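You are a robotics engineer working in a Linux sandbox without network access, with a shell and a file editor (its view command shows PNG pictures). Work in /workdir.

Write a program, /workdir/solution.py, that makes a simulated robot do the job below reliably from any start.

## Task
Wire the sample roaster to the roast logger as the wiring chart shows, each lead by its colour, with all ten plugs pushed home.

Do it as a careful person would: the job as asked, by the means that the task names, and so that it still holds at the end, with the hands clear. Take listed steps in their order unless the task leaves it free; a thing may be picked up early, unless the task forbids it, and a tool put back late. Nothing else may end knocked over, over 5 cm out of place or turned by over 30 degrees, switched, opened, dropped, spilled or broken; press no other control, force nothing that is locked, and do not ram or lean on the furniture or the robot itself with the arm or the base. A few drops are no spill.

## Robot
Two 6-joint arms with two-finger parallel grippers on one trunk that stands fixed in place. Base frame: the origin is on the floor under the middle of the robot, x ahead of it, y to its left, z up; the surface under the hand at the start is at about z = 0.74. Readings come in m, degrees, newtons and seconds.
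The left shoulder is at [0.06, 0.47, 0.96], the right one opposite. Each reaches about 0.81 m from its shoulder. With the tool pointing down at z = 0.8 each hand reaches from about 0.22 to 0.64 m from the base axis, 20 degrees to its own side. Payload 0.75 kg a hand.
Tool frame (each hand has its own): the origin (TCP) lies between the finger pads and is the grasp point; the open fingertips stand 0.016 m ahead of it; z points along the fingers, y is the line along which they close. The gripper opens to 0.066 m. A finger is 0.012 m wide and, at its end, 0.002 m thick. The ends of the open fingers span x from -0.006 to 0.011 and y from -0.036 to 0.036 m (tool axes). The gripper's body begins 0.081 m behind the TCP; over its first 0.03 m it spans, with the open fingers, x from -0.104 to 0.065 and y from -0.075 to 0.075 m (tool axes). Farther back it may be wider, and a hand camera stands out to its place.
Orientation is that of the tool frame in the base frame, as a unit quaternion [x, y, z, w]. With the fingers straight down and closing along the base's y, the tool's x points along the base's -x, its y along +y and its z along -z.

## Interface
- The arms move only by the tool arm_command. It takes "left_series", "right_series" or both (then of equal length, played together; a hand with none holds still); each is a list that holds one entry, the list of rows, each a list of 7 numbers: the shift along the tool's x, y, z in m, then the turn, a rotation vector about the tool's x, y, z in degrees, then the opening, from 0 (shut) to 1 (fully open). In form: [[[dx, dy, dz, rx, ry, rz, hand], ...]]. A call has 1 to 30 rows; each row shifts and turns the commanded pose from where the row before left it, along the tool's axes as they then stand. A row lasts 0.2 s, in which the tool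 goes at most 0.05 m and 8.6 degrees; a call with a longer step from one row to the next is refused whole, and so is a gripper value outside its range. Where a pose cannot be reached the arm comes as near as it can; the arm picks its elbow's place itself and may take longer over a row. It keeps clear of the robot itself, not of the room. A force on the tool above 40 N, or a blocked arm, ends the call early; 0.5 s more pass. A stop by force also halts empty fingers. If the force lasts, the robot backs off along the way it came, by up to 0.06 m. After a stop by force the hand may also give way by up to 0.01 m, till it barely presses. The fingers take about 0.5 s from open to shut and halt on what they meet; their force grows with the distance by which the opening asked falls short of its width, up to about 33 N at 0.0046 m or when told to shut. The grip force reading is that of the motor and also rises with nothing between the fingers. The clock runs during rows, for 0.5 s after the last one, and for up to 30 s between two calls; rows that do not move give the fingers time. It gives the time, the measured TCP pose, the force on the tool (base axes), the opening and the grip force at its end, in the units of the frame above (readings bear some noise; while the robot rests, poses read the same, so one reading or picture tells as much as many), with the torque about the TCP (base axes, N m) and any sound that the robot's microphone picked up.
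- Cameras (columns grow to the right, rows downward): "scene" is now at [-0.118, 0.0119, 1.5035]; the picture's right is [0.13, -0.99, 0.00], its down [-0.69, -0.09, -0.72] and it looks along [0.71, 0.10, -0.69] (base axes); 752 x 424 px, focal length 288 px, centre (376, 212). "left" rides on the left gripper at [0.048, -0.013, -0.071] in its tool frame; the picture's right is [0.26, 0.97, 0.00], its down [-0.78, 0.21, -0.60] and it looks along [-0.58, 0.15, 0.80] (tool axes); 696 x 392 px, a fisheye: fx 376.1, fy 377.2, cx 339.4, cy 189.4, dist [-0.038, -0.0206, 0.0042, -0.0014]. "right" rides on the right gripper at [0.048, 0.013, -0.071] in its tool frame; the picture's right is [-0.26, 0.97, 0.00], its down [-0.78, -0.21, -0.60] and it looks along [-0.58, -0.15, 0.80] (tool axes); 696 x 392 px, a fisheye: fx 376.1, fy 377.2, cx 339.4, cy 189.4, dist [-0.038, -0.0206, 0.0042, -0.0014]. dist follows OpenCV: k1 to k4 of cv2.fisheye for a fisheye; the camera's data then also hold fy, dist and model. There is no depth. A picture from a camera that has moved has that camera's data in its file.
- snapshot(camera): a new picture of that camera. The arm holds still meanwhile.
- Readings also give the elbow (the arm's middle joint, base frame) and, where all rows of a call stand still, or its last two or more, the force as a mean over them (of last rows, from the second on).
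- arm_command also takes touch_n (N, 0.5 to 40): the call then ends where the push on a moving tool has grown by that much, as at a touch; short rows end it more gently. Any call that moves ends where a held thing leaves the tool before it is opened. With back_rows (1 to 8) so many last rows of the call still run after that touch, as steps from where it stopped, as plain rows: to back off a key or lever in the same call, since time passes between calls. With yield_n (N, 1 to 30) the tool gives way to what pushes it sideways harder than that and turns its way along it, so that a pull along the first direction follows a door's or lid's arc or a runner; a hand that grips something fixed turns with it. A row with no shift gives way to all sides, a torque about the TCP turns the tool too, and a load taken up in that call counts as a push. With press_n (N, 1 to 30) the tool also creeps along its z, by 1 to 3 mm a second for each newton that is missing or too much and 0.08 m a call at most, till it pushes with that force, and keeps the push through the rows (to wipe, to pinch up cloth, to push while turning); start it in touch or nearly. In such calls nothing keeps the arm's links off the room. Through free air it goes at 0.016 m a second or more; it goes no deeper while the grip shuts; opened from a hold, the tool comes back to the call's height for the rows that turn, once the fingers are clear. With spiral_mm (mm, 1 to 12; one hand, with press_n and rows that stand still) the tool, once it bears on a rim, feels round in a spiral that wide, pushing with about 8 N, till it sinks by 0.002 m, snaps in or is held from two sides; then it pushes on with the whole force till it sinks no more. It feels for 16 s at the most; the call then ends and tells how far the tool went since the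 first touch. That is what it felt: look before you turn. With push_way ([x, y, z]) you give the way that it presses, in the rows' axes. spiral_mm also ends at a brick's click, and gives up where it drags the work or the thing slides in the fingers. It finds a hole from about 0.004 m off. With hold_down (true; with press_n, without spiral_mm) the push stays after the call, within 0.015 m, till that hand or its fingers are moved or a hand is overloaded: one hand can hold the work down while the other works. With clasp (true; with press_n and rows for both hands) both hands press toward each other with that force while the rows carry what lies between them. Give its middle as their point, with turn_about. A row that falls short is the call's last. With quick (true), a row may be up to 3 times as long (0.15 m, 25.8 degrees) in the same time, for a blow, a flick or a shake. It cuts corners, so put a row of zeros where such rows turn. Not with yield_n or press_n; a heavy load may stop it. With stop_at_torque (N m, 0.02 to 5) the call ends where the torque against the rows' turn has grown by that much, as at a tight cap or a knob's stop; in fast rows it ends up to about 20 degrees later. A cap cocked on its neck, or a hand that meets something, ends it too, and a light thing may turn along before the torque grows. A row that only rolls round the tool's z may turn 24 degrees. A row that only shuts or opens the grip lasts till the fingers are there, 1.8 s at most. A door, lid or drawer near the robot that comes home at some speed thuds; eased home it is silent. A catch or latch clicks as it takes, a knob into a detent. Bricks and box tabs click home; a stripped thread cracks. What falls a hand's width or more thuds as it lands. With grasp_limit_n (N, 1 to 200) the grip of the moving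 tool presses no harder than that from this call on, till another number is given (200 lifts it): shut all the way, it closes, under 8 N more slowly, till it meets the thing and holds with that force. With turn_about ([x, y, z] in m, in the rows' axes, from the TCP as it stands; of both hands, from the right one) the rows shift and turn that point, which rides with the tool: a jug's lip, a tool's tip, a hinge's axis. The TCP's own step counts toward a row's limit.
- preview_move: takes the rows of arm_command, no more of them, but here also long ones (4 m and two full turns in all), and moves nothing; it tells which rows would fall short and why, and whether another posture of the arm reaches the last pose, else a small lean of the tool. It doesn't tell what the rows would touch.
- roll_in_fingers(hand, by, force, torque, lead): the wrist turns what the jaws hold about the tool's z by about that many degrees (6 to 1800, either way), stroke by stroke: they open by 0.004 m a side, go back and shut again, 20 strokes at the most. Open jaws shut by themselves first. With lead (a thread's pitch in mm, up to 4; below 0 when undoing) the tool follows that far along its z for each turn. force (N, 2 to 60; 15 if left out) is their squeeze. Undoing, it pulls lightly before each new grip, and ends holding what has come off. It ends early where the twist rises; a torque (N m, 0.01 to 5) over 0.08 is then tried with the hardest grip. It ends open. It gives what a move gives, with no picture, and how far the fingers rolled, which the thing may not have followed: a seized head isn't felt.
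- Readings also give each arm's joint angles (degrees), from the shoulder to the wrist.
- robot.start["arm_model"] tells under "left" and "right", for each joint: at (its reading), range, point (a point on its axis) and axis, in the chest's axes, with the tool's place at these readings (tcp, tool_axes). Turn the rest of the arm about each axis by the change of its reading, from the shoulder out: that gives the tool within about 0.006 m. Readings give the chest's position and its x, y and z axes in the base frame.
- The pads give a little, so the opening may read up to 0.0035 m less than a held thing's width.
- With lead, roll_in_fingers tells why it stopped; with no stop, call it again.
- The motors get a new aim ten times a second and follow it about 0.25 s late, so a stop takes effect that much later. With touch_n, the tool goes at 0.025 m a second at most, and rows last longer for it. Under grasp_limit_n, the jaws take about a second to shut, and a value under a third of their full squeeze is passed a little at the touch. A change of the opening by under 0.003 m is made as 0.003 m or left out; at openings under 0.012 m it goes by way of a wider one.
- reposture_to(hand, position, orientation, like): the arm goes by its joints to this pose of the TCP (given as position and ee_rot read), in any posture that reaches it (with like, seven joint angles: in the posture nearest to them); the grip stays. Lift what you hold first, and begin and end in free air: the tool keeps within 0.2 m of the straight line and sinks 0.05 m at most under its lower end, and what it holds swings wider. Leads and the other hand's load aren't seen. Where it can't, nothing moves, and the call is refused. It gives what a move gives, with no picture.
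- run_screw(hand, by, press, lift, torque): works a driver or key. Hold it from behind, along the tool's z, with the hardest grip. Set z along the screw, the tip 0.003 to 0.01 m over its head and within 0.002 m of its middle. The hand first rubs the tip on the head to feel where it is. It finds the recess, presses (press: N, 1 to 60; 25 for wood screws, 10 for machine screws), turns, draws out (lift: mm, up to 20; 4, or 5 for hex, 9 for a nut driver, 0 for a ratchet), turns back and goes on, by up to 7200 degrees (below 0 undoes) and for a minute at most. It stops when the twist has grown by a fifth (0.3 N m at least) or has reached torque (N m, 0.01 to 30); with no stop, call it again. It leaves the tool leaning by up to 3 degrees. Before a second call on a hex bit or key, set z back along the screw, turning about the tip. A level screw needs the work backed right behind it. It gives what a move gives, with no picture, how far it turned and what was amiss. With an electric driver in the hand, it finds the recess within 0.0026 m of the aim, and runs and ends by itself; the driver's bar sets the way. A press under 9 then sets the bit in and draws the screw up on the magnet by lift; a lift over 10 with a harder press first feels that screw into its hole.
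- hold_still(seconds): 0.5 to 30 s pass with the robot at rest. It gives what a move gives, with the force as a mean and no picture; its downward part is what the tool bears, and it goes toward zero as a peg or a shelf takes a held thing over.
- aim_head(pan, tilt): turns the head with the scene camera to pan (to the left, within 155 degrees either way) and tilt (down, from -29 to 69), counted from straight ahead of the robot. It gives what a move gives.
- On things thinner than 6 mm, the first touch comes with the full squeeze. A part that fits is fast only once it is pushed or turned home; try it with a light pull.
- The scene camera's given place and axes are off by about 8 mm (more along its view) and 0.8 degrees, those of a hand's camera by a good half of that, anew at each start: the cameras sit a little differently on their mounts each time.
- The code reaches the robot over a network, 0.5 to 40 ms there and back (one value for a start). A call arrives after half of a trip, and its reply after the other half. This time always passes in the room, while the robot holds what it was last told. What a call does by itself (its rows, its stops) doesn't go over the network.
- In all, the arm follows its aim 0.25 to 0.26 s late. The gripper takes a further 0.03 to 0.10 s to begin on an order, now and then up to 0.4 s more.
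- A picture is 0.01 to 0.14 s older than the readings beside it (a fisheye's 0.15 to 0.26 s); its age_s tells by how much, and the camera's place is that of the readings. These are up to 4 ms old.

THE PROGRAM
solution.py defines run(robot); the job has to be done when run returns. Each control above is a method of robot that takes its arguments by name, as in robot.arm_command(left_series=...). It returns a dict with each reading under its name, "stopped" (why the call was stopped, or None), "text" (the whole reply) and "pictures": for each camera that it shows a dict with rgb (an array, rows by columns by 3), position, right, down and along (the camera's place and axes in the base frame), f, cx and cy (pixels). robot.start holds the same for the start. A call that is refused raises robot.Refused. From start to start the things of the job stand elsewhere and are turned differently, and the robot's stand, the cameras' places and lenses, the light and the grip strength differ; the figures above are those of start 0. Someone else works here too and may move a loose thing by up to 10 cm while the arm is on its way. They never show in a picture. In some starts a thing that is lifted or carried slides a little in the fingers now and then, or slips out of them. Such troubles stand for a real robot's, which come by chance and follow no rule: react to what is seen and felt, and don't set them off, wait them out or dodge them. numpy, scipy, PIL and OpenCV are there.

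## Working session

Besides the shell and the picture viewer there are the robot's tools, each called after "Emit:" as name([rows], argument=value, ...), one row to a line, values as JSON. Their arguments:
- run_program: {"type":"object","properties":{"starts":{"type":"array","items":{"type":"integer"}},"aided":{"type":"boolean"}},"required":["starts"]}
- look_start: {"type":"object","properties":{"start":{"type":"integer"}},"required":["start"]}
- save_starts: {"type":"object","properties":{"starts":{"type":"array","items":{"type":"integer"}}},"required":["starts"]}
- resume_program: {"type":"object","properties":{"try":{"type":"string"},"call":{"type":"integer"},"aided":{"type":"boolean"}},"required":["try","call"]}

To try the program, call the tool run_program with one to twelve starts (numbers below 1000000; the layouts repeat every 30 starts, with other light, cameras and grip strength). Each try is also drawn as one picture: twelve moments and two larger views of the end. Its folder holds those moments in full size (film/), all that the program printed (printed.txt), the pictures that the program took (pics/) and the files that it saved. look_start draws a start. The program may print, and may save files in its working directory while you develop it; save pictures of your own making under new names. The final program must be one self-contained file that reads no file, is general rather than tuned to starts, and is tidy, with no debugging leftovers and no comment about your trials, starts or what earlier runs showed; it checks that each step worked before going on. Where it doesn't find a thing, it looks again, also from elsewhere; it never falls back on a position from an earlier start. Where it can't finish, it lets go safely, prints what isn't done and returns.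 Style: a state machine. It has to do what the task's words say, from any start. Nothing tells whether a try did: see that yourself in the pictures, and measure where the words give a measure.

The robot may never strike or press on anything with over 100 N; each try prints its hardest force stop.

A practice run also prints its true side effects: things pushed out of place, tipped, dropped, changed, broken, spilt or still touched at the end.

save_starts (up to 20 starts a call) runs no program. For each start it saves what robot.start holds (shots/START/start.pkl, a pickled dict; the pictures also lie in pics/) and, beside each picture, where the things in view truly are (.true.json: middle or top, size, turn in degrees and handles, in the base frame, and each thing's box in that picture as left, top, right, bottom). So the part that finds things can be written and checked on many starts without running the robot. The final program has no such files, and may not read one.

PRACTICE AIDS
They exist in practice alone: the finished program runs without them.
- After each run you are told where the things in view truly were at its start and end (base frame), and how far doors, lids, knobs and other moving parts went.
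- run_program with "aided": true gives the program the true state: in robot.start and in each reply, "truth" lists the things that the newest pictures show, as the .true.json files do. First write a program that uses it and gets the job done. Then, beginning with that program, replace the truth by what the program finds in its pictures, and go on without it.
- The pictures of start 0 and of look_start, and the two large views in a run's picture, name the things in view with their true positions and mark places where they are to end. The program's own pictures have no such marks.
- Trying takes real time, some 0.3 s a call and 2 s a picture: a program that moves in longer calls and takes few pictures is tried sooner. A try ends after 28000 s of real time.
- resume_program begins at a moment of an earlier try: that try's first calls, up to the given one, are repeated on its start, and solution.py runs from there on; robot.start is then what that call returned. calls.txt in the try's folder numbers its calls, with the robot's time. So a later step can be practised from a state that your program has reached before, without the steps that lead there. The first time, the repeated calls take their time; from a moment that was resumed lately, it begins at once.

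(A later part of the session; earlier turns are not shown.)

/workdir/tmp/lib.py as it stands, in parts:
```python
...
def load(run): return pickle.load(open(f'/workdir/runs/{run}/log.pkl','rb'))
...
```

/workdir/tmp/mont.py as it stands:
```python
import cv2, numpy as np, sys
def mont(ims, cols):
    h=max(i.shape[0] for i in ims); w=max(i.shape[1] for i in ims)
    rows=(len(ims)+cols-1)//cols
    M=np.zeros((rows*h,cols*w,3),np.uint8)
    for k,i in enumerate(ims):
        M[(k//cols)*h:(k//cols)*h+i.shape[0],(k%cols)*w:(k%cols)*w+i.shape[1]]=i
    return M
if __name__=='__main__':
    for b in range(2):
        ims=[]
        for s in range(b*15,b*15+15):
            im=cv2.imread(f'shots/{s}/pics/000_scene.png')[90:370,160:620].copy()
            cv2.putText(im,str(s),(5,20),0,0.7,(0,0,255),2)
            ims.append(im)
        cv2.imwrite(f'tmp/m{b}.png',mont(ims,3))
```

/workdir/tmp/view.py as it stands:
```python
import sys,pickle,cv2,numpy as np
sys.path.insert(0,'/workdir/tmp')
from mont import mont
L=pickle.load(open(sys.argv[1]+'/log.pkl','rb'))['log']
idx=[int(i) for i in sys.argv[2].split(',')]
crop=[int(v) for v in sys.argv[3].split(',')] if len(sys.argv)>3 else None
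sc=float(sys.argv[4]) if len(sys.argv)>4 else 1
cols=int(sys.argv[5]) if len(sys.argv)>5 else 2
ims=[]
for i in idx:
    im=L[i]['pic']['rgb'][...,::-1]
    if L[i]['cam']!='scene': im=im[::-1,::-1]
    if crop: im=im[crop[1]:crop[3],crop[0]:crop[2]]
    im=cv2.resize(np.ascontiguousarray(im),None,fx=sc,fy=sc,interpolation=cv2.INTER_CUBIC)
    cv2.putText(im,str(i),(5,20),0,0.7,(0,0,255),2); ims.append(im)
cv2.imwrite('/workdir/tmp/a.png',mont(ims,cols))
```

Emit:
run_program(starts=[27], aided=true)

```text
start 27: the program ran to its end; ended at 142 s after 134 calls; force stops 2, the hardest at 40 N; side effects: none; picture: runs/022_start27/film.png
truly, at the start (base frame, m): yellow lead middle [0.357, -0.041, 0.743]; yellow plug middle [0.302, 0.257, 0.747], turned 11.0 degrees; yellow plug middle [0.412, -0.339, 0.747], turned 10.0 degrees; green lead middle [0.448, 0.097, 0.744]; green plug middle [0.454, 0.4, 0.747], turned 1.0 degrees; green plug middle [0.424, -0.205, 0.747], turned -7.0 degrees; white lead middle [0.285, -0.021, 0.743]; white plug middle [0.235, 0.278, 0.747], turned 10.0 degrees; white plug middle [0.336, -0.32, 0.747], turned 10.0 degrees; blue lead middle [0.307, 0.038, 0.744]; blue plug middle [0.334, 0.337, 0.747], turned -5.0 degrees; blue plug middle [0.279, -0.261, 0.747], turned -3.0 degrees; red lead middle [0.451, -0.068, 0.743]; red plug middle [0.458, 0.232, 0.75], turned -8.0 degrees; red plug middle [0.459, -0.368, 0.747], turned -1.0 degrees
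truly, at the end (base frame, m): yellow lead middle [0.367, 0.042, 0.75]; yellow plug middle [0.294, 0.294, 0.747], turned 38.0 degrees; yellow plug middle [0.524, -0.065, 0.785], turned 90.0 degrees; green lead middle [0.448, 0.097, 0.744]; green plug middle [0.454, 0.4, 0.747], turned 1.0 degrees; green plug middle [0.424, -0.205, 0.747], turned -7.0 degrees; white lead middle [0.285, -0.021, 0.743]; white plug middle [0.235, 0.278, 0.747], turned 10.0 degrees; white plug middle [0.336, -0.32, 0.747], turned 10.0 degrees; blue lead middle [0.378, 0.015, 0.754]; blue plug middle [0.33, 0.308, 0.747], turned 0.0 degrees; blue plug middle [0.522, -0.215, 0.785], turned 90.0 degrees; red lead middle [0.451, -0.068, 0.743]; red plug middle [0.458, 0.232, 0.75], turned -8.0 degrees; red plug middle [0.459, -0.368, 0.747], turned -1.0 degrees; new ring burr middle [0.376, -0.55, 0.751], turned -90.0 degrees
.5) (-25.8 0.5 -0.1) (-23.7 0.2 0.4) (-21.7 1.2 -0.1) (-20.5 -0.0 0.1)
   seen  [ 0.75 -1.18 10.75] [ 179.22  -32.36 -179.02] 0.963855421686747
   front [ 548.88 -134.67  782.47] 0.6637168141592921 [ 35.  30. 107. -45.  24.  79.]
    (-16.5 0.2 0.2) (-14.4 -0.0 -0.5) (-11.9 -0.4 0.3)
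   seen  [ 0.76 -1.19 10.79] [ 179.12  -32.06 -179.05] 0.9647058823529412
   front [ 548.98 -134.78  782.64] 0.7350427350427351 [ 35.  31. 105. -44.  24.  77.]
    (-11.5 0.1 -0.3) (-10.1 0.3 0.0) (-8.8 -0.2 -0.7) (-6.5 -0.2 0.5) (-5.5 0.4 -0.6) (-4.6 0.2 0.1) (-2.7 0.4 0.2) (-1.1 -0.8 0.1) (-0.6 -0.6 -0.9) (1.1 -0.0 -0.6) (1.7 -0.2 -0.8) (2.3 -0.1 -0.7) (3.1 0.0 -0.9) (3.9 -0.1 -0.8) (3.8 0.1 -0.8)
peck False [ 3.84  0.06 -0.81] [-13.3  -6.4   4.8] 118
   TEXT ['stops so far: 1, the hardest at 40 N']
push 0 [ 5.36 -0.01 -0.86] [-0.05  0.74 -0.33] [-17.6  -9.    3.6] None
   TEXT ['stops so far: 1, the hardest at 40 N']
push 1 [ 5.86  0.1  -0.81] [-0.01  0.63 -0.44] [-19.6  -9.9   2.5] None
   TEXT ['stops so far: 1, the hardest at 40 N']
push 2 [ 6.8   0.28 -0.99] [-0.16  0.61 -0.37] [-19.1  -7.9   0.9] None
   TEXT ['stops so far: 1, the hardest at 40 N']
push 3 [ 9.37 -0.05 -0.67] [ 0.04  0.52 -0.31] [-17.8  -6.7  -3.7] None
   TEXT ['heard: snap', 'stops so far: 1, the hardest at 40 N']
push 4 [10.88  0.17 -0.54] [ 0.13  0.27 -0.52] [-22.9  -9.4  -1.8] None
   TEXT ['stops so far: 1, the hardest at 40 N']
push 5 [10.89  0.34 -0.77] [-0.    0.51 -0.22] [-26.7  -9.2  -0.5] None
   TEXT ['stops so far: 1, the hardest at 40 N']
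push 6 [10.95  0.48 -0.79] [ 0.1   0.51 -0.18] [-34.7 -13.8  -2.2] None
   TEXT ['stops so far: 1, the hardest at 40 N']
push 7 [11.91 -0.39 -0.22] [-0.04  0.4  -0.11] [-2.1 -1.2  0.6] stopped in row 2 (right hand): the force on the tool passed its limit at 40 N (the readings are from after the stop); the commanded pose is now the measured one
   TEXT ['stops so far: 2, the hardest at 40 N', 'stopped in row 2 (right hand): the force on the tool passed its limit at 40 N (the readings are from after the stop); the commanded pose is now the measured one']
[([0.33, 0.308, 0.747], 90), ([0.522, -0.215, 0.785], 90)]
   seen  [ 1.65 -1.28 10.76] [ 179.48  -33.24 -179.3 ] 0.9647058823529412 [-12.96  -0.43  -0.38] [0.23 1.58 0.01]
relaxed [11.79 -0.32 -0.19] [ 0.06  0.51 -0.09] [-2.6 -2.1  0.1]
   TEXT ['stops so far: 2, the hardest at 40 N']
open [11.83 -0.41 -0.16] [-0.02  0.5  -0.23] [-1.4 -1.3 -0.6]
[([0.33, 0.308, 0.747], 90), ([0.522, -0.215, 0.785], 90)]
```

```bash
cd /workdir && cat runs/022_start27/printed.txt | cut -c1-260 | head -50; python3 tmp/view.py runs/022_start27 5,6,7,13,14,15 0,0,696,392 0.9 2
```

```text
   sight yellow 1.0 (array([ 418.15, -350.22,  746.82]), array([-0.54,  1.64,  0.01]), np.float64(-81.0))
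   sight yellow 1.0 (array([ 417.42, -351.37,  745.88]), array([-1.19,  2.75,  0.03]), np.float64(-81.2))
    (-14.7 -0.2 -1.5) (-12.7 -0.2 -0.2) (-11.0 0.1 -0.1) (-8.4 0.2 0.2) (-7.2 -0.2 -0.8) (-4.9 0.1 0.0) (-3.1 -0.4 -0.1) (-0.6 -0.5 -0.3)
   width 0.0129 held [ 1.23  0.   12.78] [180.   -32.25 180.  ]
   seen  [ 0.87 -1.1  14.05] [ 179.63  -34.58 -179.1 ] 0.9746835443037974
    (-32.7 0.7 -0.8) (-30.6 0.2 -0.3) (-28.5 0.9 0.0) (-27.2 0.8 0.2) (-25.0 -1.2 -0.5) (-23.0 -0.6 -0.3) (-20.9 0.8 0.5) (-19.0 -0.3 0.7)
   seen  [ 0.79 -1.14 14.18] [ 179.73  -34.03 -179.63] 1.0
   front [ 550.32 -135.09  782.29] 0.7962962962962963 [ 50.  45.  78. -36.  43.  78.]
    (-17.3 0.5 -0.2) (-15.2 0.9 0.3) (-12.5 -0.2 -0.7)
   seen  [ 0.81 -1.12 14.09] [ 179.83  -34.01 -179.67] 1.0
   front [ 550.36 -135.24  782.3 ] 0.8208955223880597 [ 49.  46.  76. -35.  43.  76.]
    (-11.9 0.0 0.2) (-9.6 -0.3 -0.2) (-8.5 0.2 0.1) (-6.4 0.3 -0.1) (-5.5 0.5 0.0) (-4.2 -1.0 -0.7) (-2.1 0.8 0.8) (-2.3 0.3 -0.5) (-0.5 -0.3 -0.2) (1.3 0.5 -0.3) (1.4 0.4 -0.1) (1.8 0.5 -0.1) (2.5 0.5 -0.2)
peck False [ 2.5   0.46 -0.17] [-12.3 -11.2   4.8] 50
push 0 [ 3.77  0.17 -0.21] [-0.06  0.12 -0.07] [-10.2  -8.5   4. ] None
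push 1 [ 6.51  0.34 -0.31] [-0.3  0.   0.2] [-13.1 -10.9   0.1] None
push 2 [ 7.66  0.35 -0.36] [-0.05  0.01  0.15] [-12.4  -6.3   0.8] None
push 3 [ 7.97  0.44 -0.36] [-0.06  0.01  0.15] [-17.1 -12.5  -0.7] None
push 4 [ 8.25  0.33 -0.28] [0.09 0.02 0.08] [-20.6 -14.4  -1. ] None
push 5 [9.87 0.62 0.01] [ 0.08 -0.1   0.06] [-20.3 -11.1  -0.4] None
push 6 [12.1   0.51  1.56] [ 0.23 -0.45 -0.  ] [-22.5 -14.2  -2.3] None
push 7 [12.61  0.5   1.65] [ 0.27 -0.56 -0.11] [-23.2 -13.4  -2.9] None
push 8 [13.04  0.57  1.88] [ 0.12 -0.57 -0.05] [-29.5 -16.7  -3.3] None
push 9 [13.24  0.72  1.77] [ 0.08 -0.57  0.06] [-28.4 -13.5  -2.8] None
push 10 [14.17  0.4   2.84] [-0.13 -0.92  0.37] [-5.1 -5.3  1.1] stopped in row 2 (right hand): the force on the tool passed its limit at 40 N (the readings are from after the stop); the commanded pose is now the measured one
   TEXT ['heard: snap', 'stops so far: 1, the hardest at 40 N', 'stopped in row 2 (right hand): the force on the tool passed its limit at 40 N (the readings are from after the stop); the commanded pose is now the measured one']
[([0.294, 0.293, 0.747], 90), ([0.524, -0.065, 0.786], 87)]
   seen  [ 1.67 -1.22 14.3 ] [ 179.74  -38.75 -179.99] 1.0 [-14.44   0.09   1.68] [-0.3   3.94  0.67]
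relaxed [14.15  0.34  2.74] [ 0.01 -0.81  0.29] [-4.2 -4.3  0.6]
   TEXT ['stops so far: 1, the hardest at 40 N']
open [13.95  0.46  2.65] [ 0.   -0.68  0.28] [-6.3 -6.7 -0.2]
[([0.294, 0.293, 0.747], 90), ([0.524, -0.065, 0.785], 89)]
   sight blue 1.0 (array([ 287.77, -273.36,  746.27]), array([-0.45,  1.85,  0.01]), np.float64(-94.6))
   sight blue 1.0 (array([ 287.14, -273.13,  746.35]), array([-0.4 ,  1.44,  0.  ]), np.float64(-95.1))
    (-15.2 -0.2 -0.6) (-14.2 -0.3 -1.2) (-11.7 0.4 0.2) (-9.5 0.1 -0.1) (-7.8 -0.2 -0.4) (-5.9 0.0 0.3) (-3.5 -0.1 0.3) (-1.5 -0.3 0.7) (0.7 -0.2 0.2)
   width 0.0129 held [ 1.42 -0.   10.68] [180.   -32.35 180.  ]
   seen  [ 0.91 -1.13 10.49] [ 178.98  -32.34 -178.79] 0.9534883720930233
    (-33.5 -0.4 -1.4) (-32.1 1.2 -0.2) (-29.6 -0.5 -0.3) (-27.5 0.6 -0.5) (-25.8 0.5 -0.1) (-23.7 0.2 0.4) (-21.7 1.2 -0.1) (-20.5 -0.0 0.1)
   seen  [ 0.75 -1.18 10.75] [ 179.22  -32.36 -179.02] 0.963855421686747
   front [ 548.88 -134.67  782.47] 0.6637168141592921 [ 35.  30. 107. -45.  24.  79.]
    (-16.5 0.2 0.2) (-14.4 -0.0 -0.5) (-11.9 -0.4 0.3)
   seen  [ 0.76 -1.19 10.79] [ 179.12  -32.06 -179.05] 0.9647058823529412
   front [ 548.98 -134.78  782.64] 0.7350427350427351 [ 35.  31. 105. -44.  24.  77.]
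    (-11.5 0.1 -0.3) (-10.1 0.3 0.0) (-8.8 -0.2 -0.7) (-6.5 -0.2 0.5) (-5.5 0.4 -0.6) (-4.6 0.2 0.1) (-2.7 0.4 0.2) (-1.1 -0.8 0.1) (-0.6 -0.6 -0.9) (1.1 -0.0 -0.6) (1.7 -0.2 -0.8) (2.3 -0.1 -0.7) (3.1 0.0 -0.9) (3.9 -0.1 -0.8) (3.8 0.1 -0.8)
peck False [ 3.84  0.06 -0.81] [-13.3  -6.4   4.8] 118
   TEXT ['stops so far: 1, the hardest at 40 N']
push 0 [ 5.36 -0.01 -0.86] [-0.05  0.74 -0.33] [-17.6  -9.    3.6] None
   TEXT ['stops so far: 1, the hardest at 40 N']
push 1 [ 5.86  0.1  -0.81] [-0.01  0.63 -0.44] [-19.6  -9.9   2.5] None
   TEXT ['stops so far: 1, the hardest at 40 N']
push 2 [ 6.8   0.28 -0.99] [-0.16  0.61 -0.37] [-19.1  -7.9   0.9] None
```

View /workdir/tmp/a.png

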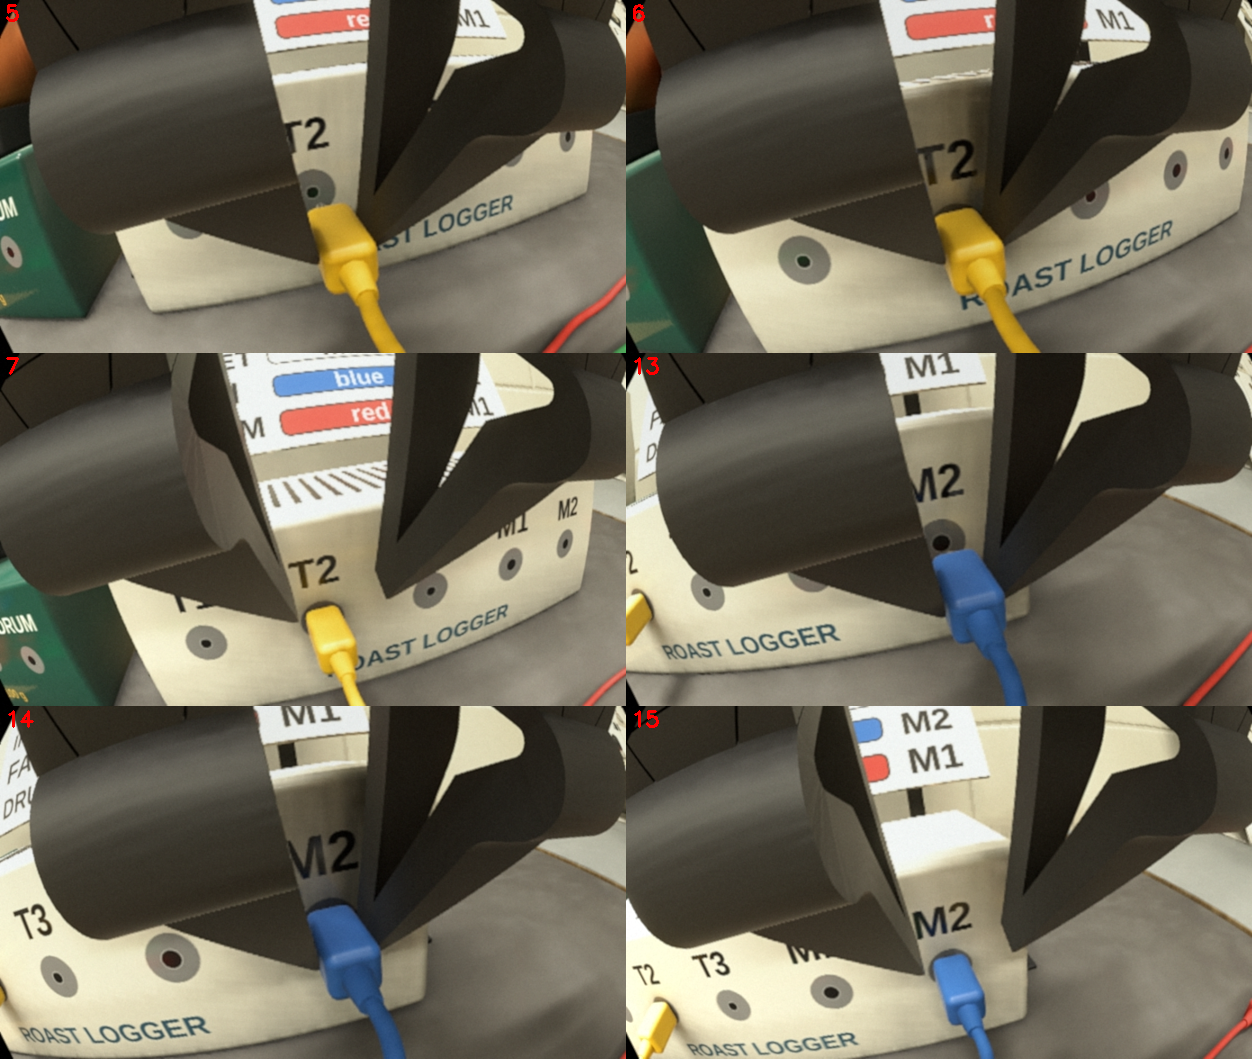

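View /workdir/runs/022_start27/film.png

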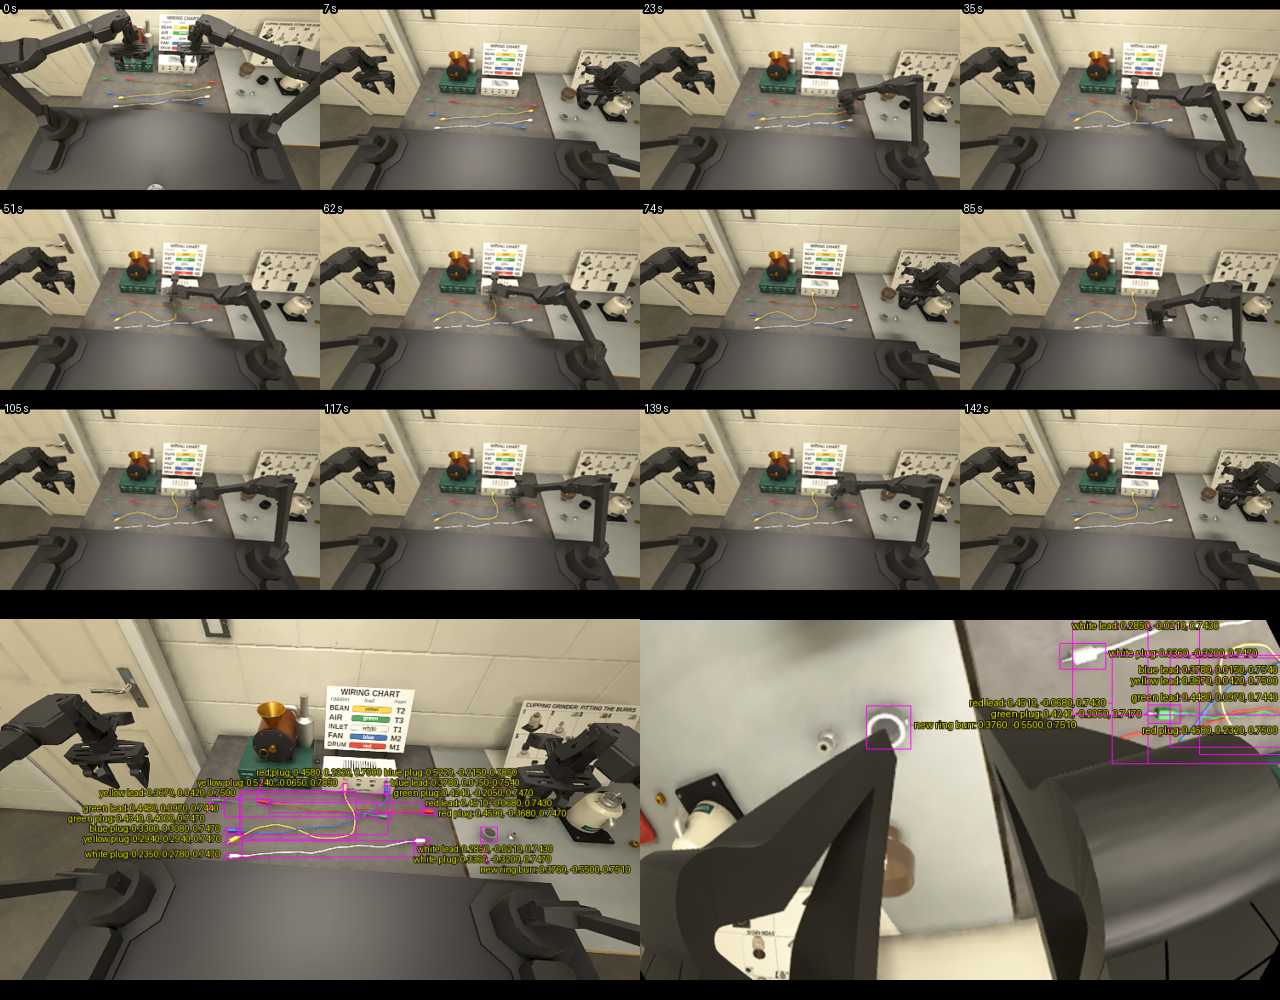

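```bash
cd /workdir && python3 - <<'EOF'
import pickle,json,glob,numpy as np
s=pickle.load(open('shots/0/start.pkl','rb'))
print(s.keys()); print(s['arm_model']['left']['range'])
t=json.load(open(glob.glob('shots/0/pics/*scene.true.json')[0]))
print(json.dumps(t)[:1500])
D=pickle.load(open('runs/022_start27/log.pkl','rb'))
print([ (i,l['cam'],l['n']) for i,l in enumerate(D['log'])])
print(D['log'][6]['read'].keys())
print(D['log'][6]['truth'])
EOF
ls tmp; cat tmp/an27.py
```

```text
dict_keys(['stopped', 'text', 'time', 'left_position', 'left_ee_rot', 'left_wrist_force', 'left_wrist_torque', 'left_grip_width', 'left_grip_force', 'left_joint angles', 'left_elbow', 'right_position', 'right_ee_rot', 'right_wrist_force', 'right_wrist_torque', 'right_grip_width', 'right_grip_force', 'right_joint angles', 'right_elbow', 'chest position', 'chest axes', 'head pan, tilt', 'pictures', 'arm_model'])
[[-175.0, 175.0], [-104.0, 70.0], [0.0, 0.0], [2.0, 178.0], [-175.0, 175.0], [-105.0, 126.0], [-175.0, 175.0]]
{"time_s": 0.0, "things": [{"name": "yellow lead", "centre": [0.346, 0.24, 0.743], "corners": [[0.327, -0.039, 0.747], [0.327, -0.039, 0.747], [0.365, 0.518, 0.747], [0.365, 0.518, 0.747]], "top_z": 0.747, "box": [238, 258, 412, 291]}, {"name": "yellow plug", "centre": [0.366, 0.542, 0.747], "size": [0.014, 0.014, 0.052], "yaw": -4.0, "tilt": 90, "foot_top_z": [0.74, 0.754], "box": [223, 254, 239, 260]}, {"name": "yellow plug", "centre": [0.326, -0.063, 0.747], "size": [0.014, 0.014, 0.052], "yaw": -4.0, "tilt": 90, "foot_top_z": [0.74, 0.754], "box": [412, 289, 429, 296]}, {"name": "green lead", "centre": [0.491, 0.148, 0.743], "corners": [[0.47, -0.13, 0.747], [0.47, -0.13, 0.747], [0.512, 0.426, 0.747], [0.512, 0.426, 0.747]], "top_z": 0.747, "box": [283, 227, 442, 256]}, {"name":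 "green plug", "centre": [0.513, 0.45, 0.747], "size": [0.014, 0.014, 0.052], "yaw": -4.0, "tilt": 90, "foot_top_z": [0.74, 0.754], "box": [269, 224, 283, 229]}, {"name": "green plug", "centre": [0.471, -0.154, 0.747], "size": [0.014, 0.014, 0.052], "yaw": 1.0, "tilt": 90, "foot_top_z": [0.74, 0.754], "box": [442, 253, 458, 259]}, {"name": "white lead", "centre": [0.294, 0.078, 0.743], "corners": [[0.287, 0.353, 0.747], [0.302, -0.197, 0.747], [0.302, -0.197, 0.747], [0.287, 0.353, 0.747]], "top_z": 0.747, "box": [278, 286, 468, 307]}, {"name": "white plug", "centre": [0.288, 0.377, 0.747], "size": [0.014, 0.014, 0.052], "yaw": -3.0, "tilt": 90, "foot_top_z": [0.74, 0.754], "box": [262, 281, 279, 
[(0, 'scene', 4), (1, 'right', 6), (2, 'right', 8), (3, 'right', 20), (4, 'right', 32), (5, 'right', 37), (6, 'right', 63), (7, 'right', 67), (8, 'scene', 69), (9, 'right', 71), (10, 'right', 73), (11, 'right', 86), (12, 'right', 98), (13, 'right', 103), (14, 'right', 128), (15, 'right', 132), (16, 'scene', 134)]
dict_keys(['stopped', 'text', 'time', 'left_position', 'left_ee_rot', 'left_wrist_force', 'left_mean force', 'left_wrist_torque', 'left_grip_width', 'left_grip_force', 'left_joint angles', 'left_elbow', 'right_position', 'right_ee_rot', 'right_wrist_force', 'right_mean force', 'right_wrist_torque', 'right_grip_width', 'right_grip_force', 'right_joint angles', 'right_elbow', "right joints allow a turn about the tool's z of", 'chest position', 'chest axes', 'head pan, tilt', 'stops so far'])
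[{'name': 'yellow lead', 'centre': [0.364, 0.048, 0.751], 'corners': [[0.309, 0.275, 0.747], [0.352, -0.085, 0.749], [0.5, -0.065, 0.787], [0.309, 0.275, 0.747]], 'top_z': 0.787}, {'name': 'yellow plug', 'centre': [0.294, 0.293, 0.747], 'size': [0.014, 0.014, 0.052], 'yaw': 40.0, 'tilt': 90, 'foot_top_z': [0.74, 0.754]}, {'name': 'yellow plug', 'centre': [0.524, -0.065, 0.786], 'size': [0.014, 0.014, 0.052], 'yaw': 90.0, 'tilt': 87, 'foot_top_z': [0.778, 0.794]}, {'name': 'green lead', 'centre': [0.448, 0.097, 0.744], 'corners': [[0.428, -0.181, 0.747], [0.428, -0.181, 0.747], [0.454, 0.376, 0.747], [0.454, 0.376, 0.747]], 'top_z': 0.747}, {'name': 'green plug', 'centre': [0.454, 0.4, 0.747], 'size': [0.014, 0.014, 0.052], 'yaw': 1.0, 'tilt': 90, 'foot_top_z': [0.74, 0.754]}, {'name': 'green plug', 'centre': [0.424, -0.205, 0.747], 'size': [0.014, 0.014, 0.052], 'yaw': -7.0, 'tilt': 90, 'foot_top_z': [0.74, 0.754]}, {'name': 'white lead', 'centre': [0.285, -0.021, 0.743], 'corners': [[0.239, 0.254, 0.747], [0.332, -0.296, 0.747], [0.332, -0.296, 0.747], [0.239, 0.254, 0.747]], 'top_z': 0.747}, {'name': 'white plug', 'centre': [0.235, 0.278, 0.747], 'size': [0.014, 0.014, 0.052], 'yaw': 10.0, 'tilt': 90, 'foot_top_z': [0.74, 0.754]}, {'name': 'white plug', 'centre': [0.336, -0.32, 0.747], 'size': [0.014, 0.014, 0.052], 'yaw': 10.0, 'tilt': 90, 'foot_top_z': [0.74, 0.754]}, {'name': 'blue lead', 'centre': [0.307, 0.038, 0.743], 'corners': [[0.28, -0.239, 0.747], [0.28, -0.239, 0.747], [0.333, 0.316, 0.747], [0.333, 0.316, 0.747]], 'top_z': 0.747}, {'name': 'blue plug', 'centre': [0.334, 0.337, 0.747], 'size': [0.014, 0.014, 0.048], 'yaw': -5.0, 'tilt': 90, 'foot_top_z': [0.74, 0.754]}, {'name': 'blue plug', 'centre': [0.279, -0.261, 0.747], 'size': [0.014, 0.014, 0.048], 'yaw':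 -3.0, 'tilt': 90, 'foot_top_z': [0.74, 0.754]}, {'name': 'red lead', 'centre': [0.451, -0.068, 0.743], 'corners': [[0.455, 0.21, 0.751], [0.46, -0.347, 0.747], [0.46, -0.347, 0.747], [0.455, 0.21, 0.751]], 'top_z': 0.752}, {'name': 'red plug', 'centre': [0.458, 0.232, 0.75], 'size': [0.014, 0.014, 0.048], 'yaw': -8.0, 'tilt': 87, 'foot_top_z': [0.741, 0.759]}, {'name': 'red plug', 'centre': [0.459, -0.368, 0.747], 'size': [0.014, 0.014, 0.048], 'yaw': -1.0, 'tilt': 90, 'foot_top_z': [0.74, 0.754]}]
__pycache__
a.png
an1.pkl
an1.py
an10.py
an11.py
an12.py
an13.py
an14.py
an2.pkl
an2.py
an20.py
an21.py
an22.py
an23.py
an24.py
an25.py
an26.py
an27.py
an28.py
an29.py
an3.py
an30.py
an31.py
an32.py
an4.py
an5.py
an6.py
an7.py
an8.py
an9.py
b.png
cals.py
dev.py
e1.py
e10.py
e11.py
e12.py
e2.py
e3.py
e4.py
e5.py
e6.py
e7.py
e8.py
e9.py
geo.py
head.py
left0.png
left1.png
left2.png
lib.py
m0.png
m1.png
mont.py
pan.py
plot.py
right0.png
right1.png
right2.png
view.py
from lib import *
for s in S14:
    D=load(f'014_start{s}'); l=[l for l in D['log'] if l['cam']=='scene'][0]; p=Picture(l['pic']); dev=find_devices(p)
    S=survey_bench(p,p.pose,dev,COLOURS); out=[]
    for c in COLOURS:
        T=np.array([t['centre'] for t in l['truth'] if t['name']==c+' plug'])
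        off=np.median([f.p-min([np.array(t['centre']) for t in l['truth'] if t['name']==k+' plug'],key=lambda t:np.linalg.norm(t-f.p)) for k in COLOURS for _,f in S[k][:2]],0)
        good=[sc for sc,f in S[c] if np.linalg.norm(T+off-f.p,axis=1).min()<0.025]; bad=[sc for sc,f in S[c] if np.linalg.norm(T+off-f.p,axis=1).min()>=0.025]
        out.append('%s%d %.2f/%.2f'%(c[0],len(good),min(good,default=0),max(bad,default=0)))
    print(s,*out,np.array([d.p[:2]*1000 for d in dev.values()]).ravel())
```

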